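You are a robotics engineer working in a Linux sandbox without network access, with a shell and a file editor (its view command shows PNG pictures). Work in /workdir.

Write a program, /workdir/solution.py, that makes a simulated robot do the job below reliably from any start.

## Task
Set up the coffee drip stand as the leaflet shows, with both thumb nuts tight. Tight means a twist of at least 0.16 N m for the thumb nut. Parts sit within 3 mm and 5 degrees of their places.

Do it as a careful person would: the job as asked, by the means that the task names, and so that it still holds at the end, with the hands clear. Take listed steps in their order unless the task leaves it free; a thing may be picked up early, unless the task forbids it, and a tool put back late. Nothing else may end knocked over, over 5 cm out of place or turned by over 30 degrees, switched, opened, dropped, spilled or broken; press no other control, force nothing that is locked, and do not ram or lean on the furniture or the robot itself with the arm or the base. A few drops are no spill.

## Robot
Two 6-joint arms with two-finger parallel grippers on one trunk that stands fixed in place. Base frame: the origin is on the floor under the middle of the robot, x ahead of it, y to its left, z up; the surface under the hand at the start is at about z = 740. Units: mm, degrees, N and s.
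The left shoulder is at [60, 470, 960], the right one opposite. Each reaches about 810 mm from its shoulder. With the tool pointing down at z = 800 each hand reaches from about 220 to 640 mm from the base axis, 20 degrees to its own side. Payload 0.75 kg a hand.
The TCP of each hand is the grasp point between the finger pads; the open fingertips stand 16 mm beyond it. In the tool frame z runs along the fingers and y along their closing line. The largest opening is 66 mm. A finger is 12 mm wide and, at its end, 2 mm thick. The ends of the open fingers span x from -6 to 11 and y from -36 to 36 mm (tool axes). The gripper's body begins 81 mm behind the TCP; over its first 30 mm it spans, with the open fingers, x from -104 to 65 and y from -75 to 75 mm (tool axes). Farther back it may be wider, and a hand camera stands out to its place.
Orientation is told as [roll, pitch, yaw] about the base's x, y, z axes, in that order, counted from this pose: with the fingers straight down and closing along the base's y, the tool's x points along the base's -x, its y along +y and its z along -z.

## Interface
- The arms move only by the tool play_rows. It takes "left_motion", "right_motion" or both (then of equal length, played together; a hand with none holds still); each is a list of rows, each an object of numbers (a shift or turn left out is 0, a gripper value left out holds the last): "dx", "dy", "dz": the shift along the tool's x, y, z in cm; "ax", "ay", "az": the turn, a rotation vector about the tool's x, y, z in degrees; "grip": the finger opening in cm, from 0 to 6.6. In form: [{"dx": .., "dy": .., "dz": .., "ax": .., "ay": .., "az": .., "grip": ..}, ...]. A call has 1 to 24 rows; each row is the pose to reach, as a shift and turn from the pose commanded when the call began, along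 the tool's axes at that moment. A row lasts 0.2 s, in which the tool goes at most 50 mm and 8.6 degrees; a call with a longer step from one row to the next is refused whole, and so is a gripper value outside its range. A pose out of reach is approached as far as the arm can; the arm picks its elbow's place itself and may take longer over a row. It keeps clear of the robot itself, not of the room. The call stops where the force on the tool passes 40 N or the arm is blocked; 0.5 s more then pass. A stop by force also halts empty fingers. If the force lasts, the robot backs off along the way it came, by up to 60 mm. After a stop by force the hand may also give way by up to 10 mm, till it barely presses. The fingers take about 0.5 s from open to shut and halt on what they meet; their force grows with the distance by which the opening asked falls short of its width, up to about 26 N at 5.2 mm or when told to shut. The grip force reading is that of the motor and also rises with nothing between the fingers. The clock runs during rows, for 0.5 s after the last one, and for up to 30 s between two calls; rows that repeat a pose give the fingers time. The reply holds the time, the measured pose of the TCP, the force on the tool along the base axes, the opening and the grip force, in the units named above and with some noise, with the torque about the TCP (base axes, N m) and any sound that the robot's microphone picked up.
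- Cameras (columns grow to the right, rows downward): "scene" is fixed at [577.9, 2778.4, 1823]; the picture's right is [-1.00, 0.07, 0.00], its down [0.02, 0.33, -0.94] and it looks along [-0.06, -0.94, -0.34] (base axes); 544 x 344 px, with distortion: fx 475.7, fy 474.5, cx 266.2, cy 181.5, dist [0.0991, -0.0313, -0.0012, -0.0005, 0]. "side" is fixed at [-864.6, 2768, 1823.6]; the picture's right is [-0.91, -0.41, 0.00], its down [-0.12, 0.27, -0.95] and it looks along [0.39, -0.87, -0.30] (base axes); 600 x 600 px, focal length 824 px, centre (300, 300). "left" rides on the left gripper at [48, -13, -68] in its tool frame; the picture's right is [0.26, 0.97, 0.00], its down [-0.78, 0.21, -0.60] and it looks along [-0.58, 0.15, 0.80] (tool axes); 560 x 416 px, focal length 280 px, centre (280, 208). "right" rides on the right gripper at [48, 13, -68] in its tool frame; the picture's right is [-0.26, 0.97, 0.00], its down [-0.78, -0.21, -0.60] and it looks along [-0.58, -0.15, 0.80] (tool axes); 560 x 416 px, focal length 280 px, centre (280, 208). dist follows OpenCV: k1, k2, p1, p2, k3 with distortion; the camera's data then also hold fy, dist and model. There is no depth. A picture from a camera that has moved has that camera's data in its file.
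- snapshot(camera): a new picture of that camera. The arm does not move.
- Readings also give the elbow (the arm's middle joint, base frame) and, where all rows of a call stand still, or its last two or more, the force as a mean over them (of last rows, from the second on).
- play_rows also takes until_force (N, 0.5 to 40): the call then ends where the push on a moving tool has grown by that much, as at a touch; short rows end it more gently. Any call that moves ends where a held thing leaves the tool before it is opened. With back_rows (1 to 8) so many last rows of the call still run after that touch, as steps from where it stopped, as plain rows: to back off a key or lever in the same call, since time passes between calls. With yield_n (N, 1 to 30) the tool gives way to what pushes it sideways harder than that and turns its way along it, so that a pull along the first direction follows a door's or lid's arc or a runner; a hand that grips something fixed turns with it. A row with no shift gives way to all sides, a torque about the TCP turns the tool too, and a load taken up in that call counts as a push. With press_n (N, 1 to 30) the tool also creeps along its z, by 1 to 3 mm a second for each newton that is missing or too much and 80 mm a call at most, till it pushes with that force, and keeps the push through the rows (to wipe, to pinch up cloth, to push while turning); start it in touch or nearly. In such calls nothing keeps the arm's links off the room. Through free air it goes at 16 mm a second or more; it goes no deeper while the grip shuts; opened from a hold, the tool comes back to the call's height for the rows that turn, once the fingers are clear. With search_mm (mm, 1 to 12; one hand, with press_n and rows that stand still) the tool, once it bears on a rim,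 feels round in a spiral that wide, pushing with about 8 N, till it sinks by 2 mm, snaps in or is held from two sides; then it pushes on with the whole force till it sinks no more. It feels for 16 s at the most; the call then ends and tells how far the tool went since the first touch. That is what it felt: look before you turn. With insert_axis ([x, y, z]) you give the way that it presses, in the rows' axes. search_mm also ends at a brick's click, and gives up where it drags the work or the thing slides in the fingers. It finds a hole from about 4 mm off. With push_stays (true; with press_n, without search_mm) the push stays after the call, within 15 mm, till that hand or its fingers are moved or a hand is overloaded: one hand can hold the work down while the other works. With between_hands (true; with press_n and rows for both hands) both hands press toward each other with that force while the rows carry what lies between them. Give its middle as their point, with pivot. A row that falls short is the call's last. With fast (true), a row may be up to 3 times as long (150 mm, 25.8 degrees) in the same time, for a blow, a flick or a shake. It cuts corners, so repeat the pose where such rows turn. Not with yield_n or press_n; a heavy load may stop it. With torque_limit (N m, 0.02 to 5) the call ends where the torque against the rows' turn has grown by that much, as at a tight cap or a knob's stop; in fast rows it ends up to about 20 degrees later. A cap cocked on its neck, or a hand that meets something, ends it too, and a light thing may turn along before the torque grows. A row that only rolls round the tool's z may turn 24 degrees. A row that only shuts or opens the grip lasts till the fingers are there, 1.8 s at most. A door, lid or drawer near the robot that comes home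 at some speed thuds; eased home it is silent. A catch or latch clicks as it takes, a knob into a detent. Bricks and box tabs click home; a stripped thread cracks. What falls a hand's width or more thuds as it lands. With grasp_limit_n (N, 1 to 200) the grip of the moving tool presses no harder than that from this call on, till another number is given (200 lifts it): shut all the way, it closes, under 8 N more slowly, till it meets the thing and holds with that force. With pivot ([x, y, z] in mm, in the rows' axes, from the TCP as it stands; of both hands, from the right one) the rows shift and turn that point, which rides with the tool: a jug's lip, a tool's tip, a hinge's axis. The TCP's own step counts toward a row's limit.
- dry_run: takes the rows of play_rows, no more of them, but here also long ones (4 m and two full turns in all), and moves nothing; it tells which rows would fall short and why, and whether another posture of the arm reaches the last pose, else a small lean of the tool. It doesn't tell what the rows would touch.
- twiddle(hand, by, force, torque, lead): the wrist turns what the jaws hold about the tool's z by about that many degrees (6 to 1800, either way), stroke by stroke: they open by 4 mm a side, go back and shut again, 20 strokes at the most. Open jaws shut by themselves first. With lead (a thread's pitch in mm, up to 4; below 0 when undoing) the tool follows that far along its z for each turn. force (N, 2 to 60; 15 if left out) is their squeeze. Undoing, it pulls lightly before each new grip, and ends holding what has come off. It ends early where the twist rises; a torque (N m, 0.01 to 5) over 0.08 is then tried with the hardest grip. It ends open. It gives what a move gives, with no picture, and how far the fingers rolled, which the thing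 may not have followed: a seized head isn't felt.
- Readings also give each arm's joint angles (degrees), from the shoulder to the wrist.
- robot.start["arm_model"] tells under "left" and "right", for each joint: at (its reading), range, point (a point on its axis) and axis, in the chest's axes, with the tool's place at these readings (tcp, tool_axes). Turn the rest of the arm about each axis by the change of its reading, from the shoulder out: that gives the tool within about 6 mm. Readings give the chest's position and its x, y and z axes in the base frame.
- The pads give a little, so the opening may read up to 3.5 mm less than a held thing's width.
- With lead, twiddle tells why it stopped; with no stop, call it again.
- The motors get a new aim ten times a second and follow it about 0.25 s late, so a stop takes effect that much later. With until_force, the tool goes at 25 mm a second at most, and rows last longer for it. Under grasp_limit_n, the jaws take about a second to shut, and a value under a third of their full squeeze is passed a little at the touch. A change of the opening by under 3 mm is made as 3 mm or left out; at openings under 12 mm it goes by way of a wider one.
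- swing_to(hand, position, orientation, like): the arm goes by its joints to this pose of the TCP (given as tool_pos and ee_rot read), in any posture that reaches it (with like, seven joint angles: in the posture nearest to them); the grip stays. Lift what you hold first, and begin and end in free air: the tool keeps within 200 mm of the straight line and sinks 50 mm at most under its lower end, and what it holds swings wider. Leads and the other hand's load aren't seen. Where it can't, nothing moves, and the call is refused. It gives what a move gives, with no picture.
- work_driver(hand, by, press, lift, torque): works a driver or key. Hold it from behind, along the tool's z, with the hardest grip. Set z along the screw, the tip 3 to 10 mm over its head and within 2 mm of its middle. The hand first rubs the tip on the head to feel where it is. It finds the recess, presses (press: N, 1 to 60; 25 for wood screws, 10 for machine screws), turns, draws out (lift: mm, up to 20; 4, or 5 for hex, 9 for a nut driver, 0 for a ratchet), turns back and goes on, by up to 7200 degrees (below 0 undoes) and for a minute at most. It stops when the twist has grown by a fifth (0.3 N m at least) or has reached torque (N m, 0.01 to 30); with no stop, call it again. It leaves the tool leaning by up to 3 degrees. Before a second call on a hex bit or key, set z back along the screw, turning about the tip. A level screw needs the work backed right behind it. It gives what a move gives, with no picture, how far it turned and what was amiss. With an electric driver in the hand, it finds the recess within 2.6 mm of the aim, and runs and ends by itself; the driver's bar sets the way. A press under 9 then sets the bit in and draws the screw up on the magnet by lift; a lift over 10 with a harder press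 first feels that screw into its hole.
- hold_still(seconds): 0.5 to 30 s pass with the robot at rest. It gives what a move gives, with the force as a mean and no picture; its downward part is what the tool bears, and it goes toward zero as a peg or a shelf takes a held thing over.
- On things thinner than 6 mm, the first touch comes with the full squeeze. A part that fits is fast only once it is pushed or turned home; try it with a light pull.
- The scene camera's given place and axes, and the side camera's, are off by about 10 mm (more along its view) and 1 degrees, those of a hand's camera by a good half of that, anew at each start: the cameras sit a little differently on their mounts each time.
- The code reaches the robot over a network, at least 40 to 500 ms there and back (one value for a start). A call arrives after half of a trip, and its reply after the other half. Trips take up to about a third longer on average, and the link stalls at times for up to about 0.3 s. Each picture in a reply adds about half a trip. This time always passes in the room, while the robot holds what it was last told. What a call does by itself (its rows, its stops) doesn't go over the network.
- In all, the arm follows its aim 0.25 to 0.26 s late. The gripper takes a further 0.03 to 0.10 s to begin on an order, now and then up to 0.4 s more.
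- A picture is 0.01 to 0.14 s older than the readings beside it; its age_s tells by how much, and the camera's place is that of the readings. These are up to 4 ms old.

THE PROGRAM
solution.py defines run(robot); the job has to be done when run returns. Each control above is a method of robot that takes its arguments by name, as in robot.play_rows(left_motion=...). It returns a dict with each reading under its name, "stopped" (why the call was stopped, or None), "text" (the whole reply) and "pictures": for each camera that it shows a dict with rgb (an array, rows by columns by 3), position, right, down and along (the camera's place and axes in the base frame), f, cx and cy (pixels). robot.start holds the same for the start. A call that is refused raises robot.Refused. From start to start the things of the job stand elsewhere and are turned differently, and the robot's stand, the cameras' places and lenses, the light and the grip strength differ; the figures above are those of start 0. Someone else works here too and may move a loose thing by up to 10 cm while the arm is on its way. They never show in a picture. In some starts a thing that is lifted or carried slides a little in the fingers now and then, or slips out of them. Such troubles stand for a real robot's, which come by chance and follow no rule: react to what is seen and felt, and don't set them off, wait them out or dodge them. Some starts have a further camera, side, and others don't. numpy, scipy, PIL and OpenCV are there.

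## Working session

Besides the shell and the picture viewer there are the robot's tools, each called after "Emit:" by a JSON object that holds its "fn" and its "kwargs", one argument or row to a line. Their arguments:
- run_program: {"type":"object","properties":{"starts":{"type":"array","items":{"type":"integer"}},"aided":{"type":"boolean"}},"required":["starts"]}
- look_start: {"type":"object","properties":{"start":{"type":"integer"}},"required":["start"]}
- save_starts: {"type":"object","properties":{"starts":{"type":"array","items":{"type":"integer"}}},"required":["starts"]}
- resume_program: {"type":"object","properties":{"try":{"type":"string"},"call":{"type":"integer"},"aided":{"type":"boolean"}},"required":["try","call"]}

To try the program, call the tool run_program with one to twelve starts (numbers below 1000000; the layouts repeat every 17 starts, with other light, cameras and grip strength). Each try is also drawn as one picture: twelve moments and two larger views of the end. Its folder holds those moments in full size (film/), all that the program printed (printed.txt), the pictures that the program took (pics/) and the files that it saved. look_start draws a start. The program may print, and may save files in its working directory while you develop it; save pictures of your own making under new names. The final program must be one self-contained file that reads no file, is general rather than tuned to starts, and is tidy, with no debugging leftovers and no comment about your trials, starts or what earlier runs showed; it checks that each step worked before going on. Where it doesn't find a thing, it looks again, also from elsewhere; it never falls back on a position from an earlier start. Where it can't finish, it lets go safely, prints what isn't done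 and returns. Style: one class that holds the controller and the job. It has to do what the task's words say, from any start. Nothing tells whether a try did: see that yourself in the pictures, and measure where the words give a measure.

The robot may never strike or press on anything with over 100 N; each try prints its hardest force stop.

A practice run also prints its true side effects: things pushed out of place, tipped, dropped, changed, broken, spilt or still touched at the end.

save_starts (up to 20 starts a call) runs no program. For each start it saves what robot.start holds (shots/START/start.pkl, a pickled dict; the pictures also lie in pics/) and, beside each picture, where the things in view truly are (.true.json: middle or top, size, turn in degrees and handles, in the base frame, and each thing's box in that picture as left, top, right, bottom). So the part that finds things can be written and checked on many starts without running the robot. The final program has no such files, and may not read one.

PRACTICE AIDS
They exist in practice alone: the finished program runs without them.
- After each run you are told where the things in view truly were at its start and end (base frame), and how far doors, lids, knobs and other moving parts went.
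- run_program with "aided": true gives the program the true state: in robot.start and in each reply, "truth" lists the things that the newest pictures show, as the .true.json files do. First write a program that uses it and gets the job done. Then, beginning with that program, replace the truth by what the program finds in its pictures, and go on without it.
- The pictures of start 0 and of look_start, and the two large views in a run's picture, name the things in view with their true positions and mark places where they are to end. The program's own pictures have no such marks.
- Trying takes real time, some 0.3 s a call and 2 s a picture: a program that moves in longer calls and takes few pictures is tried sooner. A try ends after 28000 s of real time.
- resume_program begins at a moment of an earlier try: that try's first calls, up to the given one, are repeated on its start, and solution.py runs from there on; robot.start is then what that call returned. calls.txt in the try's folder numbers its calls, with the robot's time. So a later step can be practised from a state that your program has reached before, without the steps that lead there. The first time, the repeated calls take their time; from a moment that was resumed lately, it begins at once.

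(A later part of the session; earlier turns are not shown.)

```bash
cd /workdir; cat src/k_seats.py src/l_handling.py
```

```text
    # ------------------------------------------------------------ seats, and choosing grips for them

    def seats_for(self, kind):
        support, places, height, depth, room, drop = STEPS[kind]
        groups = [self.parts(support)] if kind == 'bridge' else [[thing] for thing in self.parts(support)]
        return [Record(kind=kind, supports=group, place=np.array([0, along, height]), attitude=np.eye(3), depth=depth, room=room,
                       drop=drop, final=True, part=None) for group in groups for along in places]

    def free_spots(self, thing, count):
        """Where a part can be put down, the spots that both arms reach best first. The bridge serves as a shelf for long parts."""
        if thing.kind == 'bridge':
            return [make_spot(self.base, RAILS)]
        shelf = [make_spot(bridge, [0, y, 12]) for bridge in self.parts('bridge') for y in (0, -45, 45) if thing.shape.radius > 90]
        x, y, yaw = self.dice.uniform([*BOARD[0], -np.pi], [*BOARD[1], np.pi], (2500, 3)).T
        W = pose(np.c_[x, y, 0 * x], turn(Z, yaw))
        rim = carry(W, thing.shape.points[::1 + len(thing.shape.points) // 80])
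        inside = (beyond_board(rim).max(1) < -4) & ~behind_stand(W)
        W, rim, yaw = self.board @ W[inside], carry(self.board, rim[inside]), yaw[inside]
        rim[..., Z] = np.maximum(rim[..., Z], BOARD_Z + 8)
        gap = gaps(self.obstacles(thing), rim, 25).min(1)
        reach = np.max([norm(W[:, :3, 3] - shoulder(side)) for side in (1, -1)], 0) + self.dice.uniform(0, 80, len(W)) - 2 * gap
        return shelf + [make_spot(self.base, carry(inv(self.base.pose), W[k, :3, 3]), yaw[k]) for k in reach.argsort() if gap[k] > 7][:count]

    def seat_pose(self, seat):
        """Where a part is to sit, by what is known of its supports."""
        entry = [carry(support.pose, seat.place + seat.depth * UP) for support in seat.supports]
        R = levelled(seat.supports[0].pose)[:3, :3] @ seat.attitude
        if len(entry) == 2:
            x, y, _ = entry[1] - entry[0]
            R = turn(Z, np.arctan2(-x, y))
        return pose(np.mean(entry, 0) - seat.depth * UP, R)

    def off_seat(self, thing, seat):
        return self.where(thing)[:3, 3] - self.seat_pose(seat)[:3, 3]

    def drops(self, seat):
        """The heights over a seat at which its part may be let go, with their costs."""
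        return [(drop, drop / 4) for drop in np.arange(0, seat.drop + 1, 5)]

    def put_costs(self, thing, seat, take):
        """The cost of leaving a part in its best turn, for the grips that are promising by the costs of taking it."""
        grips, wanted = GRIPS[thing.kind], promising(thing.kind, take)
        costs = [self.grip_costs(thing, shifted(self.seat_pose(seat), drop * UP), 3.5, wanted) + cost for drop, cost in self.drops(seat)]
        return np.min(costs, (0, 3))[:, np.arange(len(grips.cost)) % grips.square, None]

    def take_costs(self, thing, W, put=None):
        """The cost of taking a part at W, for all grips or for those that are promising by the costs of leaving it."""
        cost = GRIPS[thing.kind].cost[:, None]
        wanted = np.ones((2, len(cost))) if put is None else promising(thing.kind, put + cost)
        return self.grip_costs(thing, W, 7, wanted) + cost

    def best_grip(self, thing, costs, seat):
        grips, (a, g, s) = GRIPS[thing.kind], np.unravel_index(costs.argmin(), costs.shape)
        grip, held = grips.spins[s] @ grips.pose[[g, g % grips.square]]
        return Record(cost=costs.min(), thing=thing, arm=self.arms[a], grip=grip, held=held, width=grips.width[g], seat=seat)

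    def loose_parts(self):
        return [thing for thing in self.things if thing.kind in STEPS and not thing.placed]

    def plans_aside(self, thing):
        """Moves that take a part to a free spot, the easiest first."""
        take = self.take_costs(thing, thing.pose)
        plans = [self.best_grip(thing, take + self.put_costs(thing, spot, take), spot) for spot in self.free_spots(thing, 75)[::3]]
        return sorted(plans, key=lambda plan: plan.cost)

    def cost_with(self, thing, seat, other, T):
        """The cost of taking a part straight to its seat if another part stood at T."""
        stays, other.pose = other.pose, T
        take = self.take_costs(thing, thing.pose)
        cost, other.pose = (take + self.put_costs(thing, seat, take)).min(), stays
        return cost

    def plans_for_room(self, thing, seat, worth):
        """Moves that clear a neighbour out of a part's way, if the part's own move then costs less than worth."""
        for other in self.loose_parts():
            movable = other is not thing and other.kind not in HOLDERS and other.shape.radius < 90
            if movable and self.cost_with(thing, seat, other, shifted(other.pose, -1000 * UP)) < worth:
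                for plan in self.plans_aside(other)[:8]:
                    plan.cost += 4 + self.cost_with(thing, seat, other, self.seat_pose(plan.seat))
                    yield plan

    def plans_to_tip(self, thing, take):
        """Moves that turn a fallen part toward upright as far as a hand can, and let it drop the rest of the way."""
        for spot in self.free_spots(thing, 80):
            tilt = self.dice.uniform(10 * DEG, min(tilt_of(thing.pose) - 40 * DEG, 95 * DEG))
            lean_on(spot, thing.shape, turn(X, tilt))
            yield self.best_grip(thing, take + self.put_costs(thing, spot, take) + 12 + tilt / (5 * DEG), spot)

    def plan(self, kind, seats):
        """The next move for a kind of part: into the hardest of its seats, or to a spot from which it can get there."""
        things = [thing for thing in self.parts(kind) if not thing.placed]
        if not things:
            raise RuntimeError('no %s was found' % kind)
        takes = [self.take_costs(thing, thing.pose) for thing in things]
        puts = [self.put_costs(things[0], seat, np.zeros_like(takes[0])) for seat in seats]
        costs = np.minimum([[(take + put).min() for put in puts] for take in takes], 20) + [1e-3 * min(put.min(), 20) for put in puts]
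        i, j = max(zip(*linear_sum_assignment(costs)), key=lambda pair: costs[pair])
        thing, take, put = things[i], takes[i], puts[j]
        plan = self.best_grip(thing, take + put, seats[j])
        for k, spot in enumerate(self.free_spots(thing, 150) if plan.cost > 6 else []):
            staged = self.best_grip(thing, take + self.put_costs(thing, spot, take) + 4, spot)
            if staged.cost + put.min() < plan.cost:
                staged.cost += (self.take_costs(thing, self.seat_pose(spot), put) + put).min()
                plan = cheapest(plan, staged)
            if k > 20 and plan.cost < 6 + k / 5:
                break
        if plan.cost > 25 and tilt_of(thing.pose) > 60 * DEG:
            plan = cheapest(plan, *self.plans_to_tip(thing, take))
        if plan.cost > 12:
            plan = cheapest(plan, *self.plans_for_room(thing, seats[j], min(plan.cost - 5, 30)))
        return plan

    # ------------------------------------------------------------ one hand watching the other

    def doubt(self, thing, seat, cov):
        """How far a part may be off its seat, at both its ends, for all that is known."""
        W, own, total = self.seat_pose(seat), self.sensitivity(thing), 0
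        for end, support in zip((-1, 1), (seat.supports[0], seat.supports[-1])):
            offset = end * W[:3, Y] * thing.shape.high[Y] * (thing.shape.high[Y] > 50)
            A = lever(offset) @ own - lever(W[:3, 3] + seat.depth * UP + offset - support.pose[:3, 3]) @ self.sensitivity(support)
            total += np.diag(A @ cov @ A.T) @ [1, 1, .15, 200, 200, 0] / 4
        return np.sqrt(total)

    def foreseen_doubt(self, arm, q, thing, seat):
        """The doubt that would be left after a picture from these joint readings."""
        other, camera, bodies, cov = self.other(arm), self.tool(arm, q) @ arm.mount, self.bodies(), self.cov.copy()
        view = Record(lens=arm.lens, free=finger_free(arm.lens, arm.mount, OPEN))
        cover_balls(view, camera, *arm_balls(other.side, self.tool(other), other.width)[:2])
        cov[arm.states[18:], arm.states[18:]] += ARM_ERRORS[18:] ** 2
        for k, shown in enumerate(self.things):
            wanted = shown.kind in ('base', 'bridge') or any(shown is part for part in (thing, *seat.supports))
            edges = visible_edges(view, camera, bodies, k) if wanted else Record(points=[])
            if len(edges.points) and edges.weights.sum() > 15:
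                information = weigh(edge_slopes(arm.lens, camera, bodies[k][1], edges), .5 * edges.weights, 0)[0]
                A = self.sensitivity(shown) - self.tool_sensitivity(arm, q, bodies[k][1][:3, 3])
                cov = self.gain(cov, A, np.linalg.solve(np.eye(6) + information @ MODEL_ERROR, information))[1]
        return self.doubt(thing, seat, cov)

    def vantage(self, arm, thing, seat, seated):
        """A pose from which a free hand best sees a part and its seat, and the doubt that it would leave."""
        other, W = self.other(arm), self.seat_pose(seat)
        heading, lean, distance, along = self.dice.uniform([-150 * DEG, -20 * DEG, 130, -1], [150 * DEG, 65 * DEG, 300, 1], (1500, 4)).T
        T = viewing_pose(arm.mount, W[:3, 3] + (seat.depth + 10) * UP + np.outer(along, W[:3, Y]) * thing.shape.high[Y], distance, heading, lean)
        cost = strain(self.joints_for(arm, T))
        T, cost = T[cost < 2], cost[cost < 2]
        cost += self.pose_cost(arm, T, OPEN, self.obstacles(), extra=20)
        centres, radii, _ = arm_balls(arm.side, T, OPEN)
        for at in (self.tool(other), seated, backed(seated, 70)):
            cost += crowding((ball_gaps(centres, arm_balls(other.side, at, other.width, other.load)) - radii).min(1) / 45)
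        T, cost = T[cost < 2][:40], cost[cost < 2][:40]
        doubts = np.array([self.foreseen_doubt(arm, q, thing, seat) for q in self.joints_for(arm, T)])
        return min(zip(T, doubts, doubts * (1 + .08 * cost)), key=lambda choice: choice[2], default=(None, np.inf))[:2]

    def watch(self, arm, thing, seat, seated, enough):
        """Looks at a part and its seat with a free hand until little doubt is left or no more can be learnt."""
        for _ in range(2):
            doubt = self.doubt(thing, seat, self.cov)
            T, left = self.vantage(arm, thing, seat, seated) if doubt > enough else (None, np.inf)
            if left > .8 * doubt:
                break
            self.travel(arm, T, OPEN)
            self.look(arm, thing)

    # ------------------------------------------------------------ taking and putting

    def reach_for(self, arm, thing, grip, width, room):
        """Brings the open fingers round a part, looking at it on the way."""
        self.park(self.other(arm))
        self.tried = thing.pose @ grip
        self.travel(arm, self.standoff(arm, self.tried, opened(width, room)), opened(width, room))
        for way in (22, 0):
            if not thing.placed:
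                self.loosen(thing, spread(.5, 1))
            quality = self.look(arm, thing)
            if quality is not None and quality < GOOD_FIT - .08 * min(self.setbacks, 2) - .1 * (way == 0) and not thing.placed:
                self.forget(thing)
                raise RuntimeError('the %s is not where it was' % thing.kind)
            T = thing.pose @ grip
            if self.blocked(arm, thing, T, width, room):
                raise RuntimeError('the grip on the %s is blocked' % thing.kind)
            self.settle(arm, backed(T, way), 3 if way else 1)
        if norm(delta(T, self.tool(arm))[:3]) > 4.5 + self.setbacks:
            raise RuntimeError('the fingers are held up at the %s' % thing.kind)

    def holds(self, arm, width):
        return max(width - 6, 1) < arm.width < width + 4

    def centre(self, thing, grip):
        """Takes in that the closing fingers have centred a part and turned it square to their pads."""
        self.loosen(thing, spread([.7, 2, .7], 3))
        A, information = np.zeros((6, len(self.cov))), np.diag(spread([1e3, .5, 1e3], [2.5, 1e3, 1.5]) ** -2)
        A[:, thing.states] = lever(-thing.pose[:3, 3])
        self.correct(A, information, information @ delta(np.eye(4), thing.pose @ grip))

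    def take(self, plan):
        arm, thing = plan.arm, plan.thing
        self.reach_for(arm, thing, plan.grip, plan.width, 7)
        self.set_grip(arm, 0)
        if not self.holds(arm, plan.width):
            self.loosen(thing, spread(3, 4))
            raise RuntimeError('the fingers missed the %s' % thing.kind)
        self.hand_over(thing, arm)
        thing.pose = inv(plan.held) @ plan.grip @ thing.pose
        self.centre(thing, plan.held)
        thing.width = arm.width
        self.move(arm, shifted(self.tool(arm), rise_of(thing.kind) * UP), 8)

    def check_load(self, arm):
        """Makes sure that the load is still in the fingers, and sees how it sits there."""
        if not self.holds(arm, arm.load.width):
            raise RuntimeError('the %s slipped' % arm.load.kind)
        self.loosen(arm.load, .3 * IN_HAND)
        self.look(arm, arm.load)

    def way_in(self, arm, seat):
        """The cost of seating the load as it is held, the turn of its symmetry for that, and the height for letting go."""
        thing, spins, choices = arm.load, GRIPS[arm.load.kind].spins, []
        for drop, more in self.drops(seat):
            T = shifted(self.seat_pose(seat), drop * UP) @ spins @ inv(thing.pose)
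            costs = np.minimum(self.holding_costs(arm, thing, T, arm.width, 3.5), self.holding_costs(arm, thing, T, arm.width, 3.5, chosen=True) + 12)
            choices += [(cost + more, turned_by, drop) for cost, turned_by in zip(costs, spins)]
        return min(choices, key=lambda choice: choice[0])

    def put(self, arm, seat):
        """Seats the load, lets go and checks the result."""
        thing, helper = arm.load, self.other(arm)
        self.check_load(arm)

        def goal(height):
            return shifted(self.seat_pose(seat) @ turned_by, height * UP) @ inv(thing.pose)

        for attempt in range(3):
            cost, turned_by, drop = self.way_in(arm, seat)
            if not np.isfinite(cost):
                raise RuntimeError('the %s cannot be seated as it is held' % thing.kind)
            self.tried = goal(drop)
            if norm(delta(goal(seat.depth + 15), self.tool(arm)) / spread(40, 15)) > 1:
                self.park(helper)
                self.travel(arm, goal(seat.depth + 28))
            self.settle(arm, goal(seat.depth + 15), 4)
            self.check_load(arm)
            self.watch(helper, thing, seat, goal(drop), .35 if seat.final else 2.5)
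            if not self.blocked(arm, thing, goal(drop), arm.width, 3.5):
                self.settle(arm, goal(seat.depth + 5), max(.8, seat.room / 2))
                if self.work_in(arm, seat, goal, drop):
                    break
            self.move(arm, shifted(self.tool(arm), (seat.depth + 15 - self.off_seat(thing, seat)[Z]) * UP), 8, free=False)
            self.loosen(thing, 2 * IN_HAND)
            self.stir(1.5)
        else:
            raise RuntimeError('the %s does not go in' % thing.kind)
        if 1.1 < seat.room < 5:
            self.settle(arm, shifted(goal(drop), self.evening_out(seat)), .9, free=False)
        self.release(arm, seat, drop)
        if seat.final:
            self.confirm(arm, thing, seat)

    def evening_out(self, seat):
        """A shift within a seat that halves how far the seat is off its place over the base."""
        x, y, _ = carry(inv(self.base.pose), self.seat_pose(seat)[:3, 3])
        return self.base.pose[:3, :2] @ np.clip(np.array([-x, CUP_Y * round(y / CUP_Y) - y]) / 2, -seat.room / 2, seat.room / 2)

    def rub(self, arm, goal, radius):
        """Presses toward a tool pose, going round it in a level circle on the way. A long load is also wagged."""
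        if radius:
            angles = np.linspace(0, 4 * np.pi, 25)
            reach = radius * np.minimum(1, np.minimum(angles, angles[::-1]) / 1.5)
            middle = pose(self.where(arm.load)[:3, 3])
            wag = middle @ spin(reach * np.sin(1.5 * angles) * (arm.load.shape.radius > 90) / 140) @ inv(middle)
            self.drive(arm, self.joints_for(arm, np.r_[shifted(wag @ goal, reach[:, None] * turn(Z, angles)[..., X] + UP), [goal]]), free=False)
            self.stir(.15 * radius)
        else:
            self.move(arm, goal, 4, free=False)

    def work_in(self, arm, seat, goal, floor):
        """Lowers the load into its seat. Where it is held up, it is rubbed round in growing circles."""
        radius, aside, height = 0, np.zeros(3), self.off_seat(arm.load, seat)[Z]
        while radius < 5:
            before = min(height, seat.depth)
            self.rub(arm, shifted(goal(max(before - 8, floor - 2.5)), aside), radius)
            off = self.off_seat(arm.load, seat)
            height = off[Z]
            if height < floor + max(1.3, seat.depth / 12) + 3 * (floor > 0 or not seat.final):
                return True
            if height < seat.depth - 3:
                aside = (off - np.clip(off, -seat.room, seat.room)) * [1, 1, 0]
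            radius = 0 if height < before - 2.5 else radius + 1.5
        return False

    def release(self, arm, seat, drop):
        """Lets go of the load and draws back. The load should come to rest upright; if it was let go leaning, it has to be found again."""
        thing, width = arm.load, opened(arm.width, 4)
        self.set_grip(arm, width)
        if tilt_of(seat.attitude):
            self.forget(thing)
        else:
            self.hand_over(thing, None)
            self.loosen(thing, spread([.5 + drop / 10, .5 + drop / 10, 3 + drop], [2, 2, .5]))
            rest = shifted(levelled(thing.pose), -self.off_seat(thing, seat)[Z] * UP)
            self.pin(thing, rest, spread([1e3, 1e3, .6], [.6, .6, 1e3]), seat.supports[0])
        self.move(arm, self.standoff(arm, self.tool(arm), width), 12)

    def sits(self, thing, seat):
        """Whether the map has a part in its seat. A narrow seat sets the place by itself; in a wide one it has to be met."""
        off, allowed = self.off_seat(thing, seat), (2.2 if seat.room > 2.5 else 3) + .2 * self.setbacks
        return norm(off[:2]) < allowed and abs(off[Z]) < 2.4 + .2 * self.setbacks and tilt_of(thing.pose) < 4 * DEG

    def confirm(self, arm, thing, seat):
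        """Checks by sight that a part sits in its seat, from new places while there is doubt."""
        quality = max(self.look(eye, thing) or 0 for eye in (arm, self.other(arm)))
        for eye, enough in ((arm, CLEAR_FIT), (self.other(arm), .5), (arm, GOOD_FIT)):
            if quality > enough and self.sits(thing, seat):
                break
            self.loosen(thing, spread(1, 1))
            self.park(self.other(eye))
            T, _ = self.vantage(eye, thing, seat, self.tool(self.other(eye)))
            if T is not None:
                self.travel(eye, T, OPEN)
                quality = max(quality, self.look(eye, thing) or 0)
        if quality < .25 and not thing.placed:
            self.forget(thing)
            raise RuntimeError('the %s is not in its seat' % thing.kind)
        if not self.sits(thing, seat):
            raise RuntimeError('the %s sits askew' % thing.kind)
        thing.placed, seat.part = True, thing
        rest = shifted(levelled(thing.pose), -self.off_seat(thing, seat))
        self.pin(thing, rest, spread([seat.room, seat.room, .6], [.6, .6, 1e3]), seat.supports[0])

    # ------------------------------------------------------------ screwing

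    def strokes_for(self, nut, seat):
        """The arm that turns a nut best, and its grips on the nut from the start of a stroke to its end."""
        grips, lengths = GRIPS['nut'], np.arange(1, 11)
        costs = self.grip_costs(nut, self.seat_pose(seat), 6, [grips.cost < 4] * 2) + grips.cost[:, None]
        worst = np.maximum.accumulate([np.roll(costs, k, -1) for k in (0, *lengths)])[1:] + (40 / lengths)[:, None, None, None]
        if not np.isfinite(worst.min()):
            raise RuntimeError('no hand can turn the nut')
        k, a, g, s = np.unravel_index(worst.argmin(), worst.shape)
        return self.arms[a], spin((s - np.arange(2 * lengths[k] + 1) / 2) * 2 * np.pi / len(grips.spins)) @ grips.pose[g]

    def stroke(self, arm, seat, grips):
        """Turns the nut once and goes back with open fingers. Gives the angle and whether the twist stopped it."""
        nut, width = seat.part, GRIPS['nut'].width[0]
        axis = pose(nut.pose[:3, 3], self.seat_pose(seat)[:3, :3])
        self.settle(arm, axis @ grips[0], 1.6)
        self.set_grip(arm, 0)
        if not self.holds(arm, width):
            raise RuntimeError('the fingers missed the nut')
        start = self.tool(arm)
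        ran = self.drive(arm, self.joints_for(arm, shifted(axis, -1.5 * UP) @ grips[1:]), free=False, torque_limit=TWIST)
        angle = -delta(self.tool(arm), start)[5]
        self.set_grip(arm, opened(width, 6))
        nut.pose = shifted(nut.pose, -UP * min(PITCH * angle / (2 * np.pi), max(self.off_seat(nut, seat)[Z], 0)))
        self.loosen(nut, spread([.1, .1, .2], 0))
        passed = np.argmin(norm((axis @ grips)[:, :3, Y] - self.tool(arm)[:3, Y]))
        self.drive(arm, self.joints_for(arm, axis @ grips[passed::-1]))
        return angle, not ran

    def tighten(self, seat):
        """Runs a nut down its stud until the twist has stopped three strokes in close succession."""
        nut, turned = seat.part, 0
        arm, grips = self.strokes_for(nut, seat)
        grip = inv(pose(R=nut.pose[:3, :3])) @ pose(R=self.seat_pose(seat)[:3, :3]) @ grips[0]
        self.reach_for(arm, nut, grip, GRIPS['nut'].width[0], 6)
        while seat.stops < 2.2:
            angle, stopped = self.stroke(arm, seat, grips[:9] if seat.stops else grips)
            seat.stops = seat.stops + 1 if stopped else max(seat.stops - .25, 0)
            turned += angle
            if turned > 2 * np.pi * (RUN + 3) / PITCH:
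                raise RuntimeError('the nut does not tighten')
        self.move(arm, self.standoff(arm, self.tool(arm), arm.width), 12)
        self.stir(2)
        self.loosen(nut, spread([.2, .2, 2], 0))
        self.confirm(arm, nut, seat)
        seat.tight = True

    # ------------------------------------------------------------ the job

    def recover(self):
        """After a setback: gets the hands clear, and puts down or gives up for lost what they held."""
        self.stir(2.5)
        for arm in self.arms:
            if arm.load and not self.holds(arm, arm.load.width):
                self.mind_fall(arm.load)
            if arm.load:
                self.set_down(arm)
            else:
                self.set_grip(arm, opened(arm.width, 5))
                if self.pose_cost(arm, self.tool(arm)[None], arm.width, self.obstacles(), extra=10)[0] > 1:
                    self.move(arm, self.standoff(arm, self.tool(arm), arm.width), 12)

    def mind_fall(self, thing):
        """A part that has fallen is to be sought, and the beakers that it may have knocked are to be checked again."""
        self.forget(thing)
        for seat in self.seats:
            if seat.kind == 'beaker' and seat.part and norm((seat.part.pose - thing.pose)[:2, 3]) < thing.shape.radius + 60:
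                self.loosen(seat.part, spread(2, 2))
                seat.part.placed, seat.part = False, None

    def set_down(self, arm):
        """Puts the load on a free spot: upright if that can be done, else leaning as it is held."""
        spots, W = self.free_spots(arm.load, 60), self.where(arm.load)
        if all(np.isinf(self.way_in(arm, spot)[0]) for spot in spots):
            for spot in spots:
                spot.drop = 15
                lean_on(spot, arm.load.shape, (inv(levelled(W)) @ W)[:3, :3])
        self.put(arm, min(spots, key=lambda spot: self.way_in(arm, spot)[0]))

    def persist(self, step, done, tries, needed=True):
        """Repeats a step until its aim is reached, getting clear after each setback."""
        self.setbacks, self.shunned, trouble = 0, [], None
        for _ in range(tries):
            if done():
                return
            try:
                if trouble:
                    self.recover()
                trouble = None
                step()
            except (RuntimeError, self.robot.Refused) as error:
                self.setbacks, trouble = self.setbacks + 1, error
                self.shunned += [] if self.tried is None else [self.tried]
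                self.report(error)
            self.tried = None
        if needed and not done():
            raise RuntimeError(trouble or 'too many moves were needed')

    def report(self, trouble):
        print('setback:', trouble)

    def carry_out(self, plan):
        if np.isinf(plan.cost):
            self.forget(plan.thing)
            raise RuntimeError('no grip takes the %s to its place' % plan.thing.kind)
        self.take(plan)
        self.put(plan.arm, plan.seat)

    def shut_in(self):
        return [thing for thing in self.loose_parts() if thing.shape.radius < 90 and behind_stand(inv(self.board) @ thing.pose)]

    def prepare(self):
        """Completes the map, and brings forward a part that the stand would shut in."""
        self.review()
        for kind in COUNTS:
            self.seek(kind)
        for thing in self.shut_in()[:1]:
            self.carry_out(self.plans_aside(thing)[0])

    def prepared(self):
        return not (self.shut_in() or any(map(self.missing, COUNTS)) or any(thing.misfits > 1 for thing in self.loose_parts()))

    def empty_seats(self):
        """The empty seats of the earliest step that has any."""
        empty = [seat for seat in self.seats if not seat.part]
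        return [seat for seat in empty if seat.kind == empty[0].kind]

    def fit_next(self):
        """Brings a part nearer to an empty seat, or only checks it if it seems to sit there already."""
        seats = self.empty_seats()
        kind = seats[0].kind
        self.seek(kind, [self.seat_pose(seat) for seat in seats])
        self.review()
        for thing in self.parts(kind):
            for seat in seats:
                if not thing.placed and self.sits(thing, seat):
                    return self.confirm(self.arms[int(thing.pose[Y, 3] < 0)], thing, seat)
        self.carry_out(self.plan(kind, seats))

    def do_step(self, kind):
        seats = self.seats_for(kind)
        self.seats += seats
        self.persist(self.fit_next, lambda: not self.empty_seats(), 9 + 4 * len(seats))
        for seat in seats if kind == 'nut' else []:
            seat.place, seat.stops, seat.tight = seat.place - RUN * UP, 0, False
            self.persist(lambda: self.tighten(seat), lambda: seat.tight, 5)

    def let_go(self):
        """Leaves both hands empty and clear of the work, as far as that can be done."""
        for step in (self.recover, self.recover, *(lambda arm=arm: self.park(arm) for arm in self.arms)):
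            try:
                step()
            except (RuntimeError, self.robot.Refused) as error:
                self.report(error)

    def assemble(self):
        left = list(STEPS)
        try:
            self.persist(self.survey, lambda: len(self.things) > 1, 3)
            self.persist(self.prepare, self.prepared, 7, needed=False)
            while left:
                self.do_step(left[0])
                left.pop(0)
        except RuntimeError as error:
            print('Not done: %s. The reason: %s.' % (', '.join(left), error))
        self.let_go()
```

```bash
cd /workdir; cat dev/trace.py | head -150; cat dev/show.py | head -60
```

```text
import pickle, time, traceback
np.set_printoptions(precision=1,suppress=True,linewidth=200)
class Traced(DripStand):
    """dev only: logs what the program does"""
    def __init__(s,robot):
        class R:
            start=robot.start; Refused=robot.Refused
            def __getattr__(r,n):
                def f(**kw):
                    s.calls+=1
                    try: rep=getattr(robot,n)(**kw)
                    except robot.Refused as e:
                        s.say('  REFUSED',n,e); raise
                    s.last=(n,kw); s.t=rep.get('t',s.t)
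                    if 'truth' in rep and n=='snapshot': s.truth=rep['truth']
                    s.raw.append((n,kw,{k:v for k,v in rep.items() if k!='pictures'}))
                    if rep.get('stopped') or 'out of reach' in rep['text']: s.say('  STOP',rep.get('stopped'),'|',rep['text'][:120].replace('\n',' '))
                    snd=[l for l in rep['text'].split('\n') if 'sound' in l.lower() or 'thud' in l or 'heard' in l]
                    if snd: s.say('  SOUND',snd)
                    return rep
                return f
        if len(robot.start.get('pictures',{}))<2:
            R.start=dict(robot.hold_still(seconds=.5),pictures={n:robot.snapshot(camera=n)['pictures'][n] for n in('left','right')})
        s.calls=0; s.t=0; s.raw=[]; s.shots=[]; s.out=open('log.txt','w'); s.truth=None; s.t0=time.process_time(); s.troubles=[]; s.w0=time.time()
        super().__init__(R())
    def say(s,*a): print(f'{s.calls:4d} {s.t:5.0f}',*a,file=s.out,flush=True)
    def snap(s,arm):
        v=super().snap(arm); v.call=s.calls; return v
    def absorb(s,v,only=None,suspect=None):
        F=super().absorb(v,only,suspect)
        if only is None:
            s.shots.append(dict(call=v.call,arm=v.arm.name,camera=v.camera,mount=v.arm.mount,width=v.width,other=v.other_arm,lens=(v.lens.focal,v.lens.centre),things=[(t.kind,s.where(t),F.get(id(t))) for t in s.things],truth=s.truth))
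            txt=' '.join(f"{'*' if t.holder else '?' if t is suspect else ''}{t.kind[:4]}:{F[id(t)]:.2f}" for t in s.things if id(t) in F and (t.holder or t is s.base or t is suspect or (s.seat and any(t is u for u in s.seat.supports))))
            s.say('  look',v.arm.name[0],txt, *[f'| hand {a.load.kind} {delta(a.load.pose,s.held0[a.name])/spread(1,1)}' for a in s.arms if a.load], s.miss())
        return F
    seat=None; held0={}
    def follow(s,view,thing,quality):
        T=s.where(thing); r=super().follow(view,thing,quality)
        if r: s.say('  FOLLOWED',thing.kind,f'{quality:.2f}',delta(s.where(thing),T)/spread(1,1))
        return r
    def miss(s):
        for a in s.arms:
            if a.load and s.seat is not None:
                return f'| off {s.off_seat(a.load,s.seat)} tilt {tilt_of(s.where(a.load))/DEG:.1f} sd {s.doubt(a.load,s.seat,s.cov):.2f}'
        return ''
    def hand_over(s,thing,holder):
        super().hand_over(thing,holder)
        if holder: s.held0[holder.name]=thing.pose
    def settle(s,arm,goal,*a,**k):
        c=s.calls; r=super().settle(arm,goal,*a,**k); s.say('  settle',s.calls-c,(delta(s.tool(arm),goal)/spread(1,1))[:3]); return r
    def set_grip(s,arm,width,**k):
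        T=s.tool(arm); r=super().set_grip(arm,width,**k); s.say(f'  grip {width:.0f} -> {arm.width:.1f} f{s.reply[arm.name+"_finger_force"]} moved',delta(s.tool(arm),T)[:3]); return r
    def plan(s,kind,seats):
        t=time.process_time(); r=super().plan(kind,seats); s.say(f'  plan cpu {time.process_time()-t:.1f}'); return r
    def take(s,plan):
        thing=plan.thing; T=s.where(thing)@plan.grip; s.say('TAKE',thing.kind,plan.arm.name,'SKEW' if norm(delta(plan.grip,plan.held))>.01 else '',f'cost {plan.cost:.1f} at',s.where(thing)[:3,3],f'tilt {tilt_of(thing.pose)/DEG:.0f} grip',(plan.grip@[0,0,10,1])[:3],f'rel {(180-tilt_of(plan.grip)/DEG)*np.sign(1e-6-plan.grip[2,0]):.0f} lean {180-tilt_of(T)/DEG:.0f} heading {np.arctan2(-T[0,1],T[1,1])/DEG:.0f}'); return super().take(plan)
    def put(s,arm,seat,*a,**k):
        s.seat=seat; thing=arm.load; s.say('PUT',thing.kind,arm.name,s.seat_pose(seat)[:3,3],'' if seat.final else f'TIP {tilt_of(seat.attitude)/DEG:.0f}' if tilt_of(seat.attitude) else 'STAGED')
        try: return super().put(arm,seat,*a,**k)
        finally:
            s.seat=None; s.say('  end off',s.off_seat(thing,seat),f'tilt {tilt_of(s.where(thing))/DEG:.1f}')
    def vantage(s,arm,thing,seat,seated):
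        t=time.process_time(); T,d=super().vantage(arm,thing,seat,seated); s.say(f'  vantage {s.doubt(thing,seat,s.cov):.2f}->{d:.2f} cpu {time.process_time()-t:.1f}',None if T is None else T[:3,3]); return T,d
    def rub(s,arm,goal,radius,*a,**k):
        r=super().rub(arm,goal,radius,*a,**k); s.say(f'  rub {radius}',(delta(s.tool(arm),goal)/spread(1,1)),'F',s.reply[arm.name+'_ft_force'],s.miss()); return r
    def stroke(s,arm,seat,*a,**k):
        r=super().stroke(arm,seat,*a,**k); s.say('  STROKE',np.round(r[0]/DEG),r[1:],s.off_seat(seat.part,seat)); return r
    def report(s,trouble):
        s.say('SETBACK',repr(trouble)); s.troubles.append(f'{s.calls}:{trouble}')
    def forget(s,thing):
        s.say('  FORGET',thing.kind,s.where(thing)[:3,3],f'misfits {thing.misfits}'); return super().forget(thing)
    def adopt(s,kind,fits,views):
        r=super().adopt(kind,fits,views)
        for t,f in zip(r,fits): s.say('  adopt',kind,f'{f.quality:.2f}',t.pose[:3,3],f'tilt {tilt_of(t.pose)/DEG:.0f}')
        return r
    def examine(s,kind,T):
        s.say('  EXAMINE',kind,carry(T,SHAPES[kind].middle),f'tilt {tilt_of(T)/DEG:.0f}'); return super().examine(kind,T)
    def seek(s,kind,hints=()):
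        t=time.process_time(); m=s.missing(kind); r=super().seek(kind,hints)
        if m: s.say(f'  SOUGHT {kind} missing {m}->{s.missing(kind)} cpu {time.process_time()-t:.0f}')
        return r
    def do_step(s,kind):
        s.state(kind); s.dump()
        try: return super().do_step(kind)
        except RuntimeError as e:
            s.say('FAILED',kind,e); s.troubles.insert(0,'FAILED '+kind)
            if kind not in('pan','grid','beaker','nut','disc','lid','cup'): raise
            s.let_go()
    def dump(s):
        s.say(f'cpu {time.process_time()-s.t0:.0f} wall {time.time()-s.w0:.0f}')
        pickle.dump(dict(shots=s.shots,raw=s.raw),open('trace.pkl','wb'))
    def state(s,name):
        d=dict(things=[{k:(v.name if k=='holder' and v else v) for k,v in vars(t).items() if k!='shape'} for t in s.things],cov=s.cov,board=s.board,arms=[{k:v for k,v in vars(a).items() if k not in('load','lens')} for a in s.arms],calls=s.calls)
        pickle.dump(d,open('before_'+name+'.pkl','wb')); s.say('STATE',name)
    def restore(s,d):
        s.things=[Record(**t,shape=SHAPES[t['kind']]) for t in d['things']]; s.cov=d['cov']; s.base=s.things[0]; s.board=d['board']
        for a,b in zip(s.arms,d['arms']): vars(a).update(b)
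        for t in s.things:
            if t.holder: t.holder=s.arms[t.holder=='right']; t.holder.load=t; s.held0[t.holder.name]=t.pose
"""usage: show.py run call [call...] [-k zoom] [-c x0,y0,x1,y1] [-raw]"""
exec(open('/workdir/dev/lib.py').read())
a=sys.argv[1:]; raw='-raw' in a; a=[x for x in a if x!='-raw']
def opt(n,d):
    if n in a: i=a.index(n); v=a[i+1]; del a[i:i+2]; return v
    return d
k=int(opt('-k',1)); box=[int(x) for x in opt('-c','0,0,560,416').split(',')]; cols=int(opt('-n',3))
run=glob.glob(f'/workdir/runs/{a[0]}*')[0]; S={s['call']:s for s in pickle.load(open(run+'/trace.pkl','rb'))['shots']}; ims=[]
RAW=pickle.load(open(run+'/trace.pkl','rb'))['raw']; C=[k+1 for k,r in enumerate(RAW) if r[0]=='snapshot']
PIC=dict(zip(C[::-1],sorted(glob.glob(run+'/pics/*.png'),key=lambda f:-int(os.path.basename(f).split('_')[0]))))
for c in map(int,a[1:]):
    f=PIC[c]; v=develop(np.array(Image.open(f).convert('RGB')))
    if c in S and not raw:
        s=S[c]; v.lens=Record(focal=s['lens'][0],centre=s["lens"][1],size=(416,560)); v.camera=s['camera']; v.free=finger_free(v.lens,s['mount'],s["width"])
        if s.get('other') is not None: cover_balls(v,v.camera,*s['other'][:2])
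        B=[(SHAPES[t[0]],t[1]) for t in s['things']]; im=overlay(Record(things=B,bodies=lambda:B),v,k=k)
    else: im=cv2.resize(shown(v.image),None,fx=k,fy=k,interpolation=cv2.INTER_CUBIC)
    im=np.ascontiguousarray(im[box[1]*k:box[3]*k,box[0]*k:box[2]*k]); cv2.putText(im,str(c),(4,14),0,.5,(255,0,0),2); ims.append(im)
sheet(ims,min(cols,len(ims)))
```

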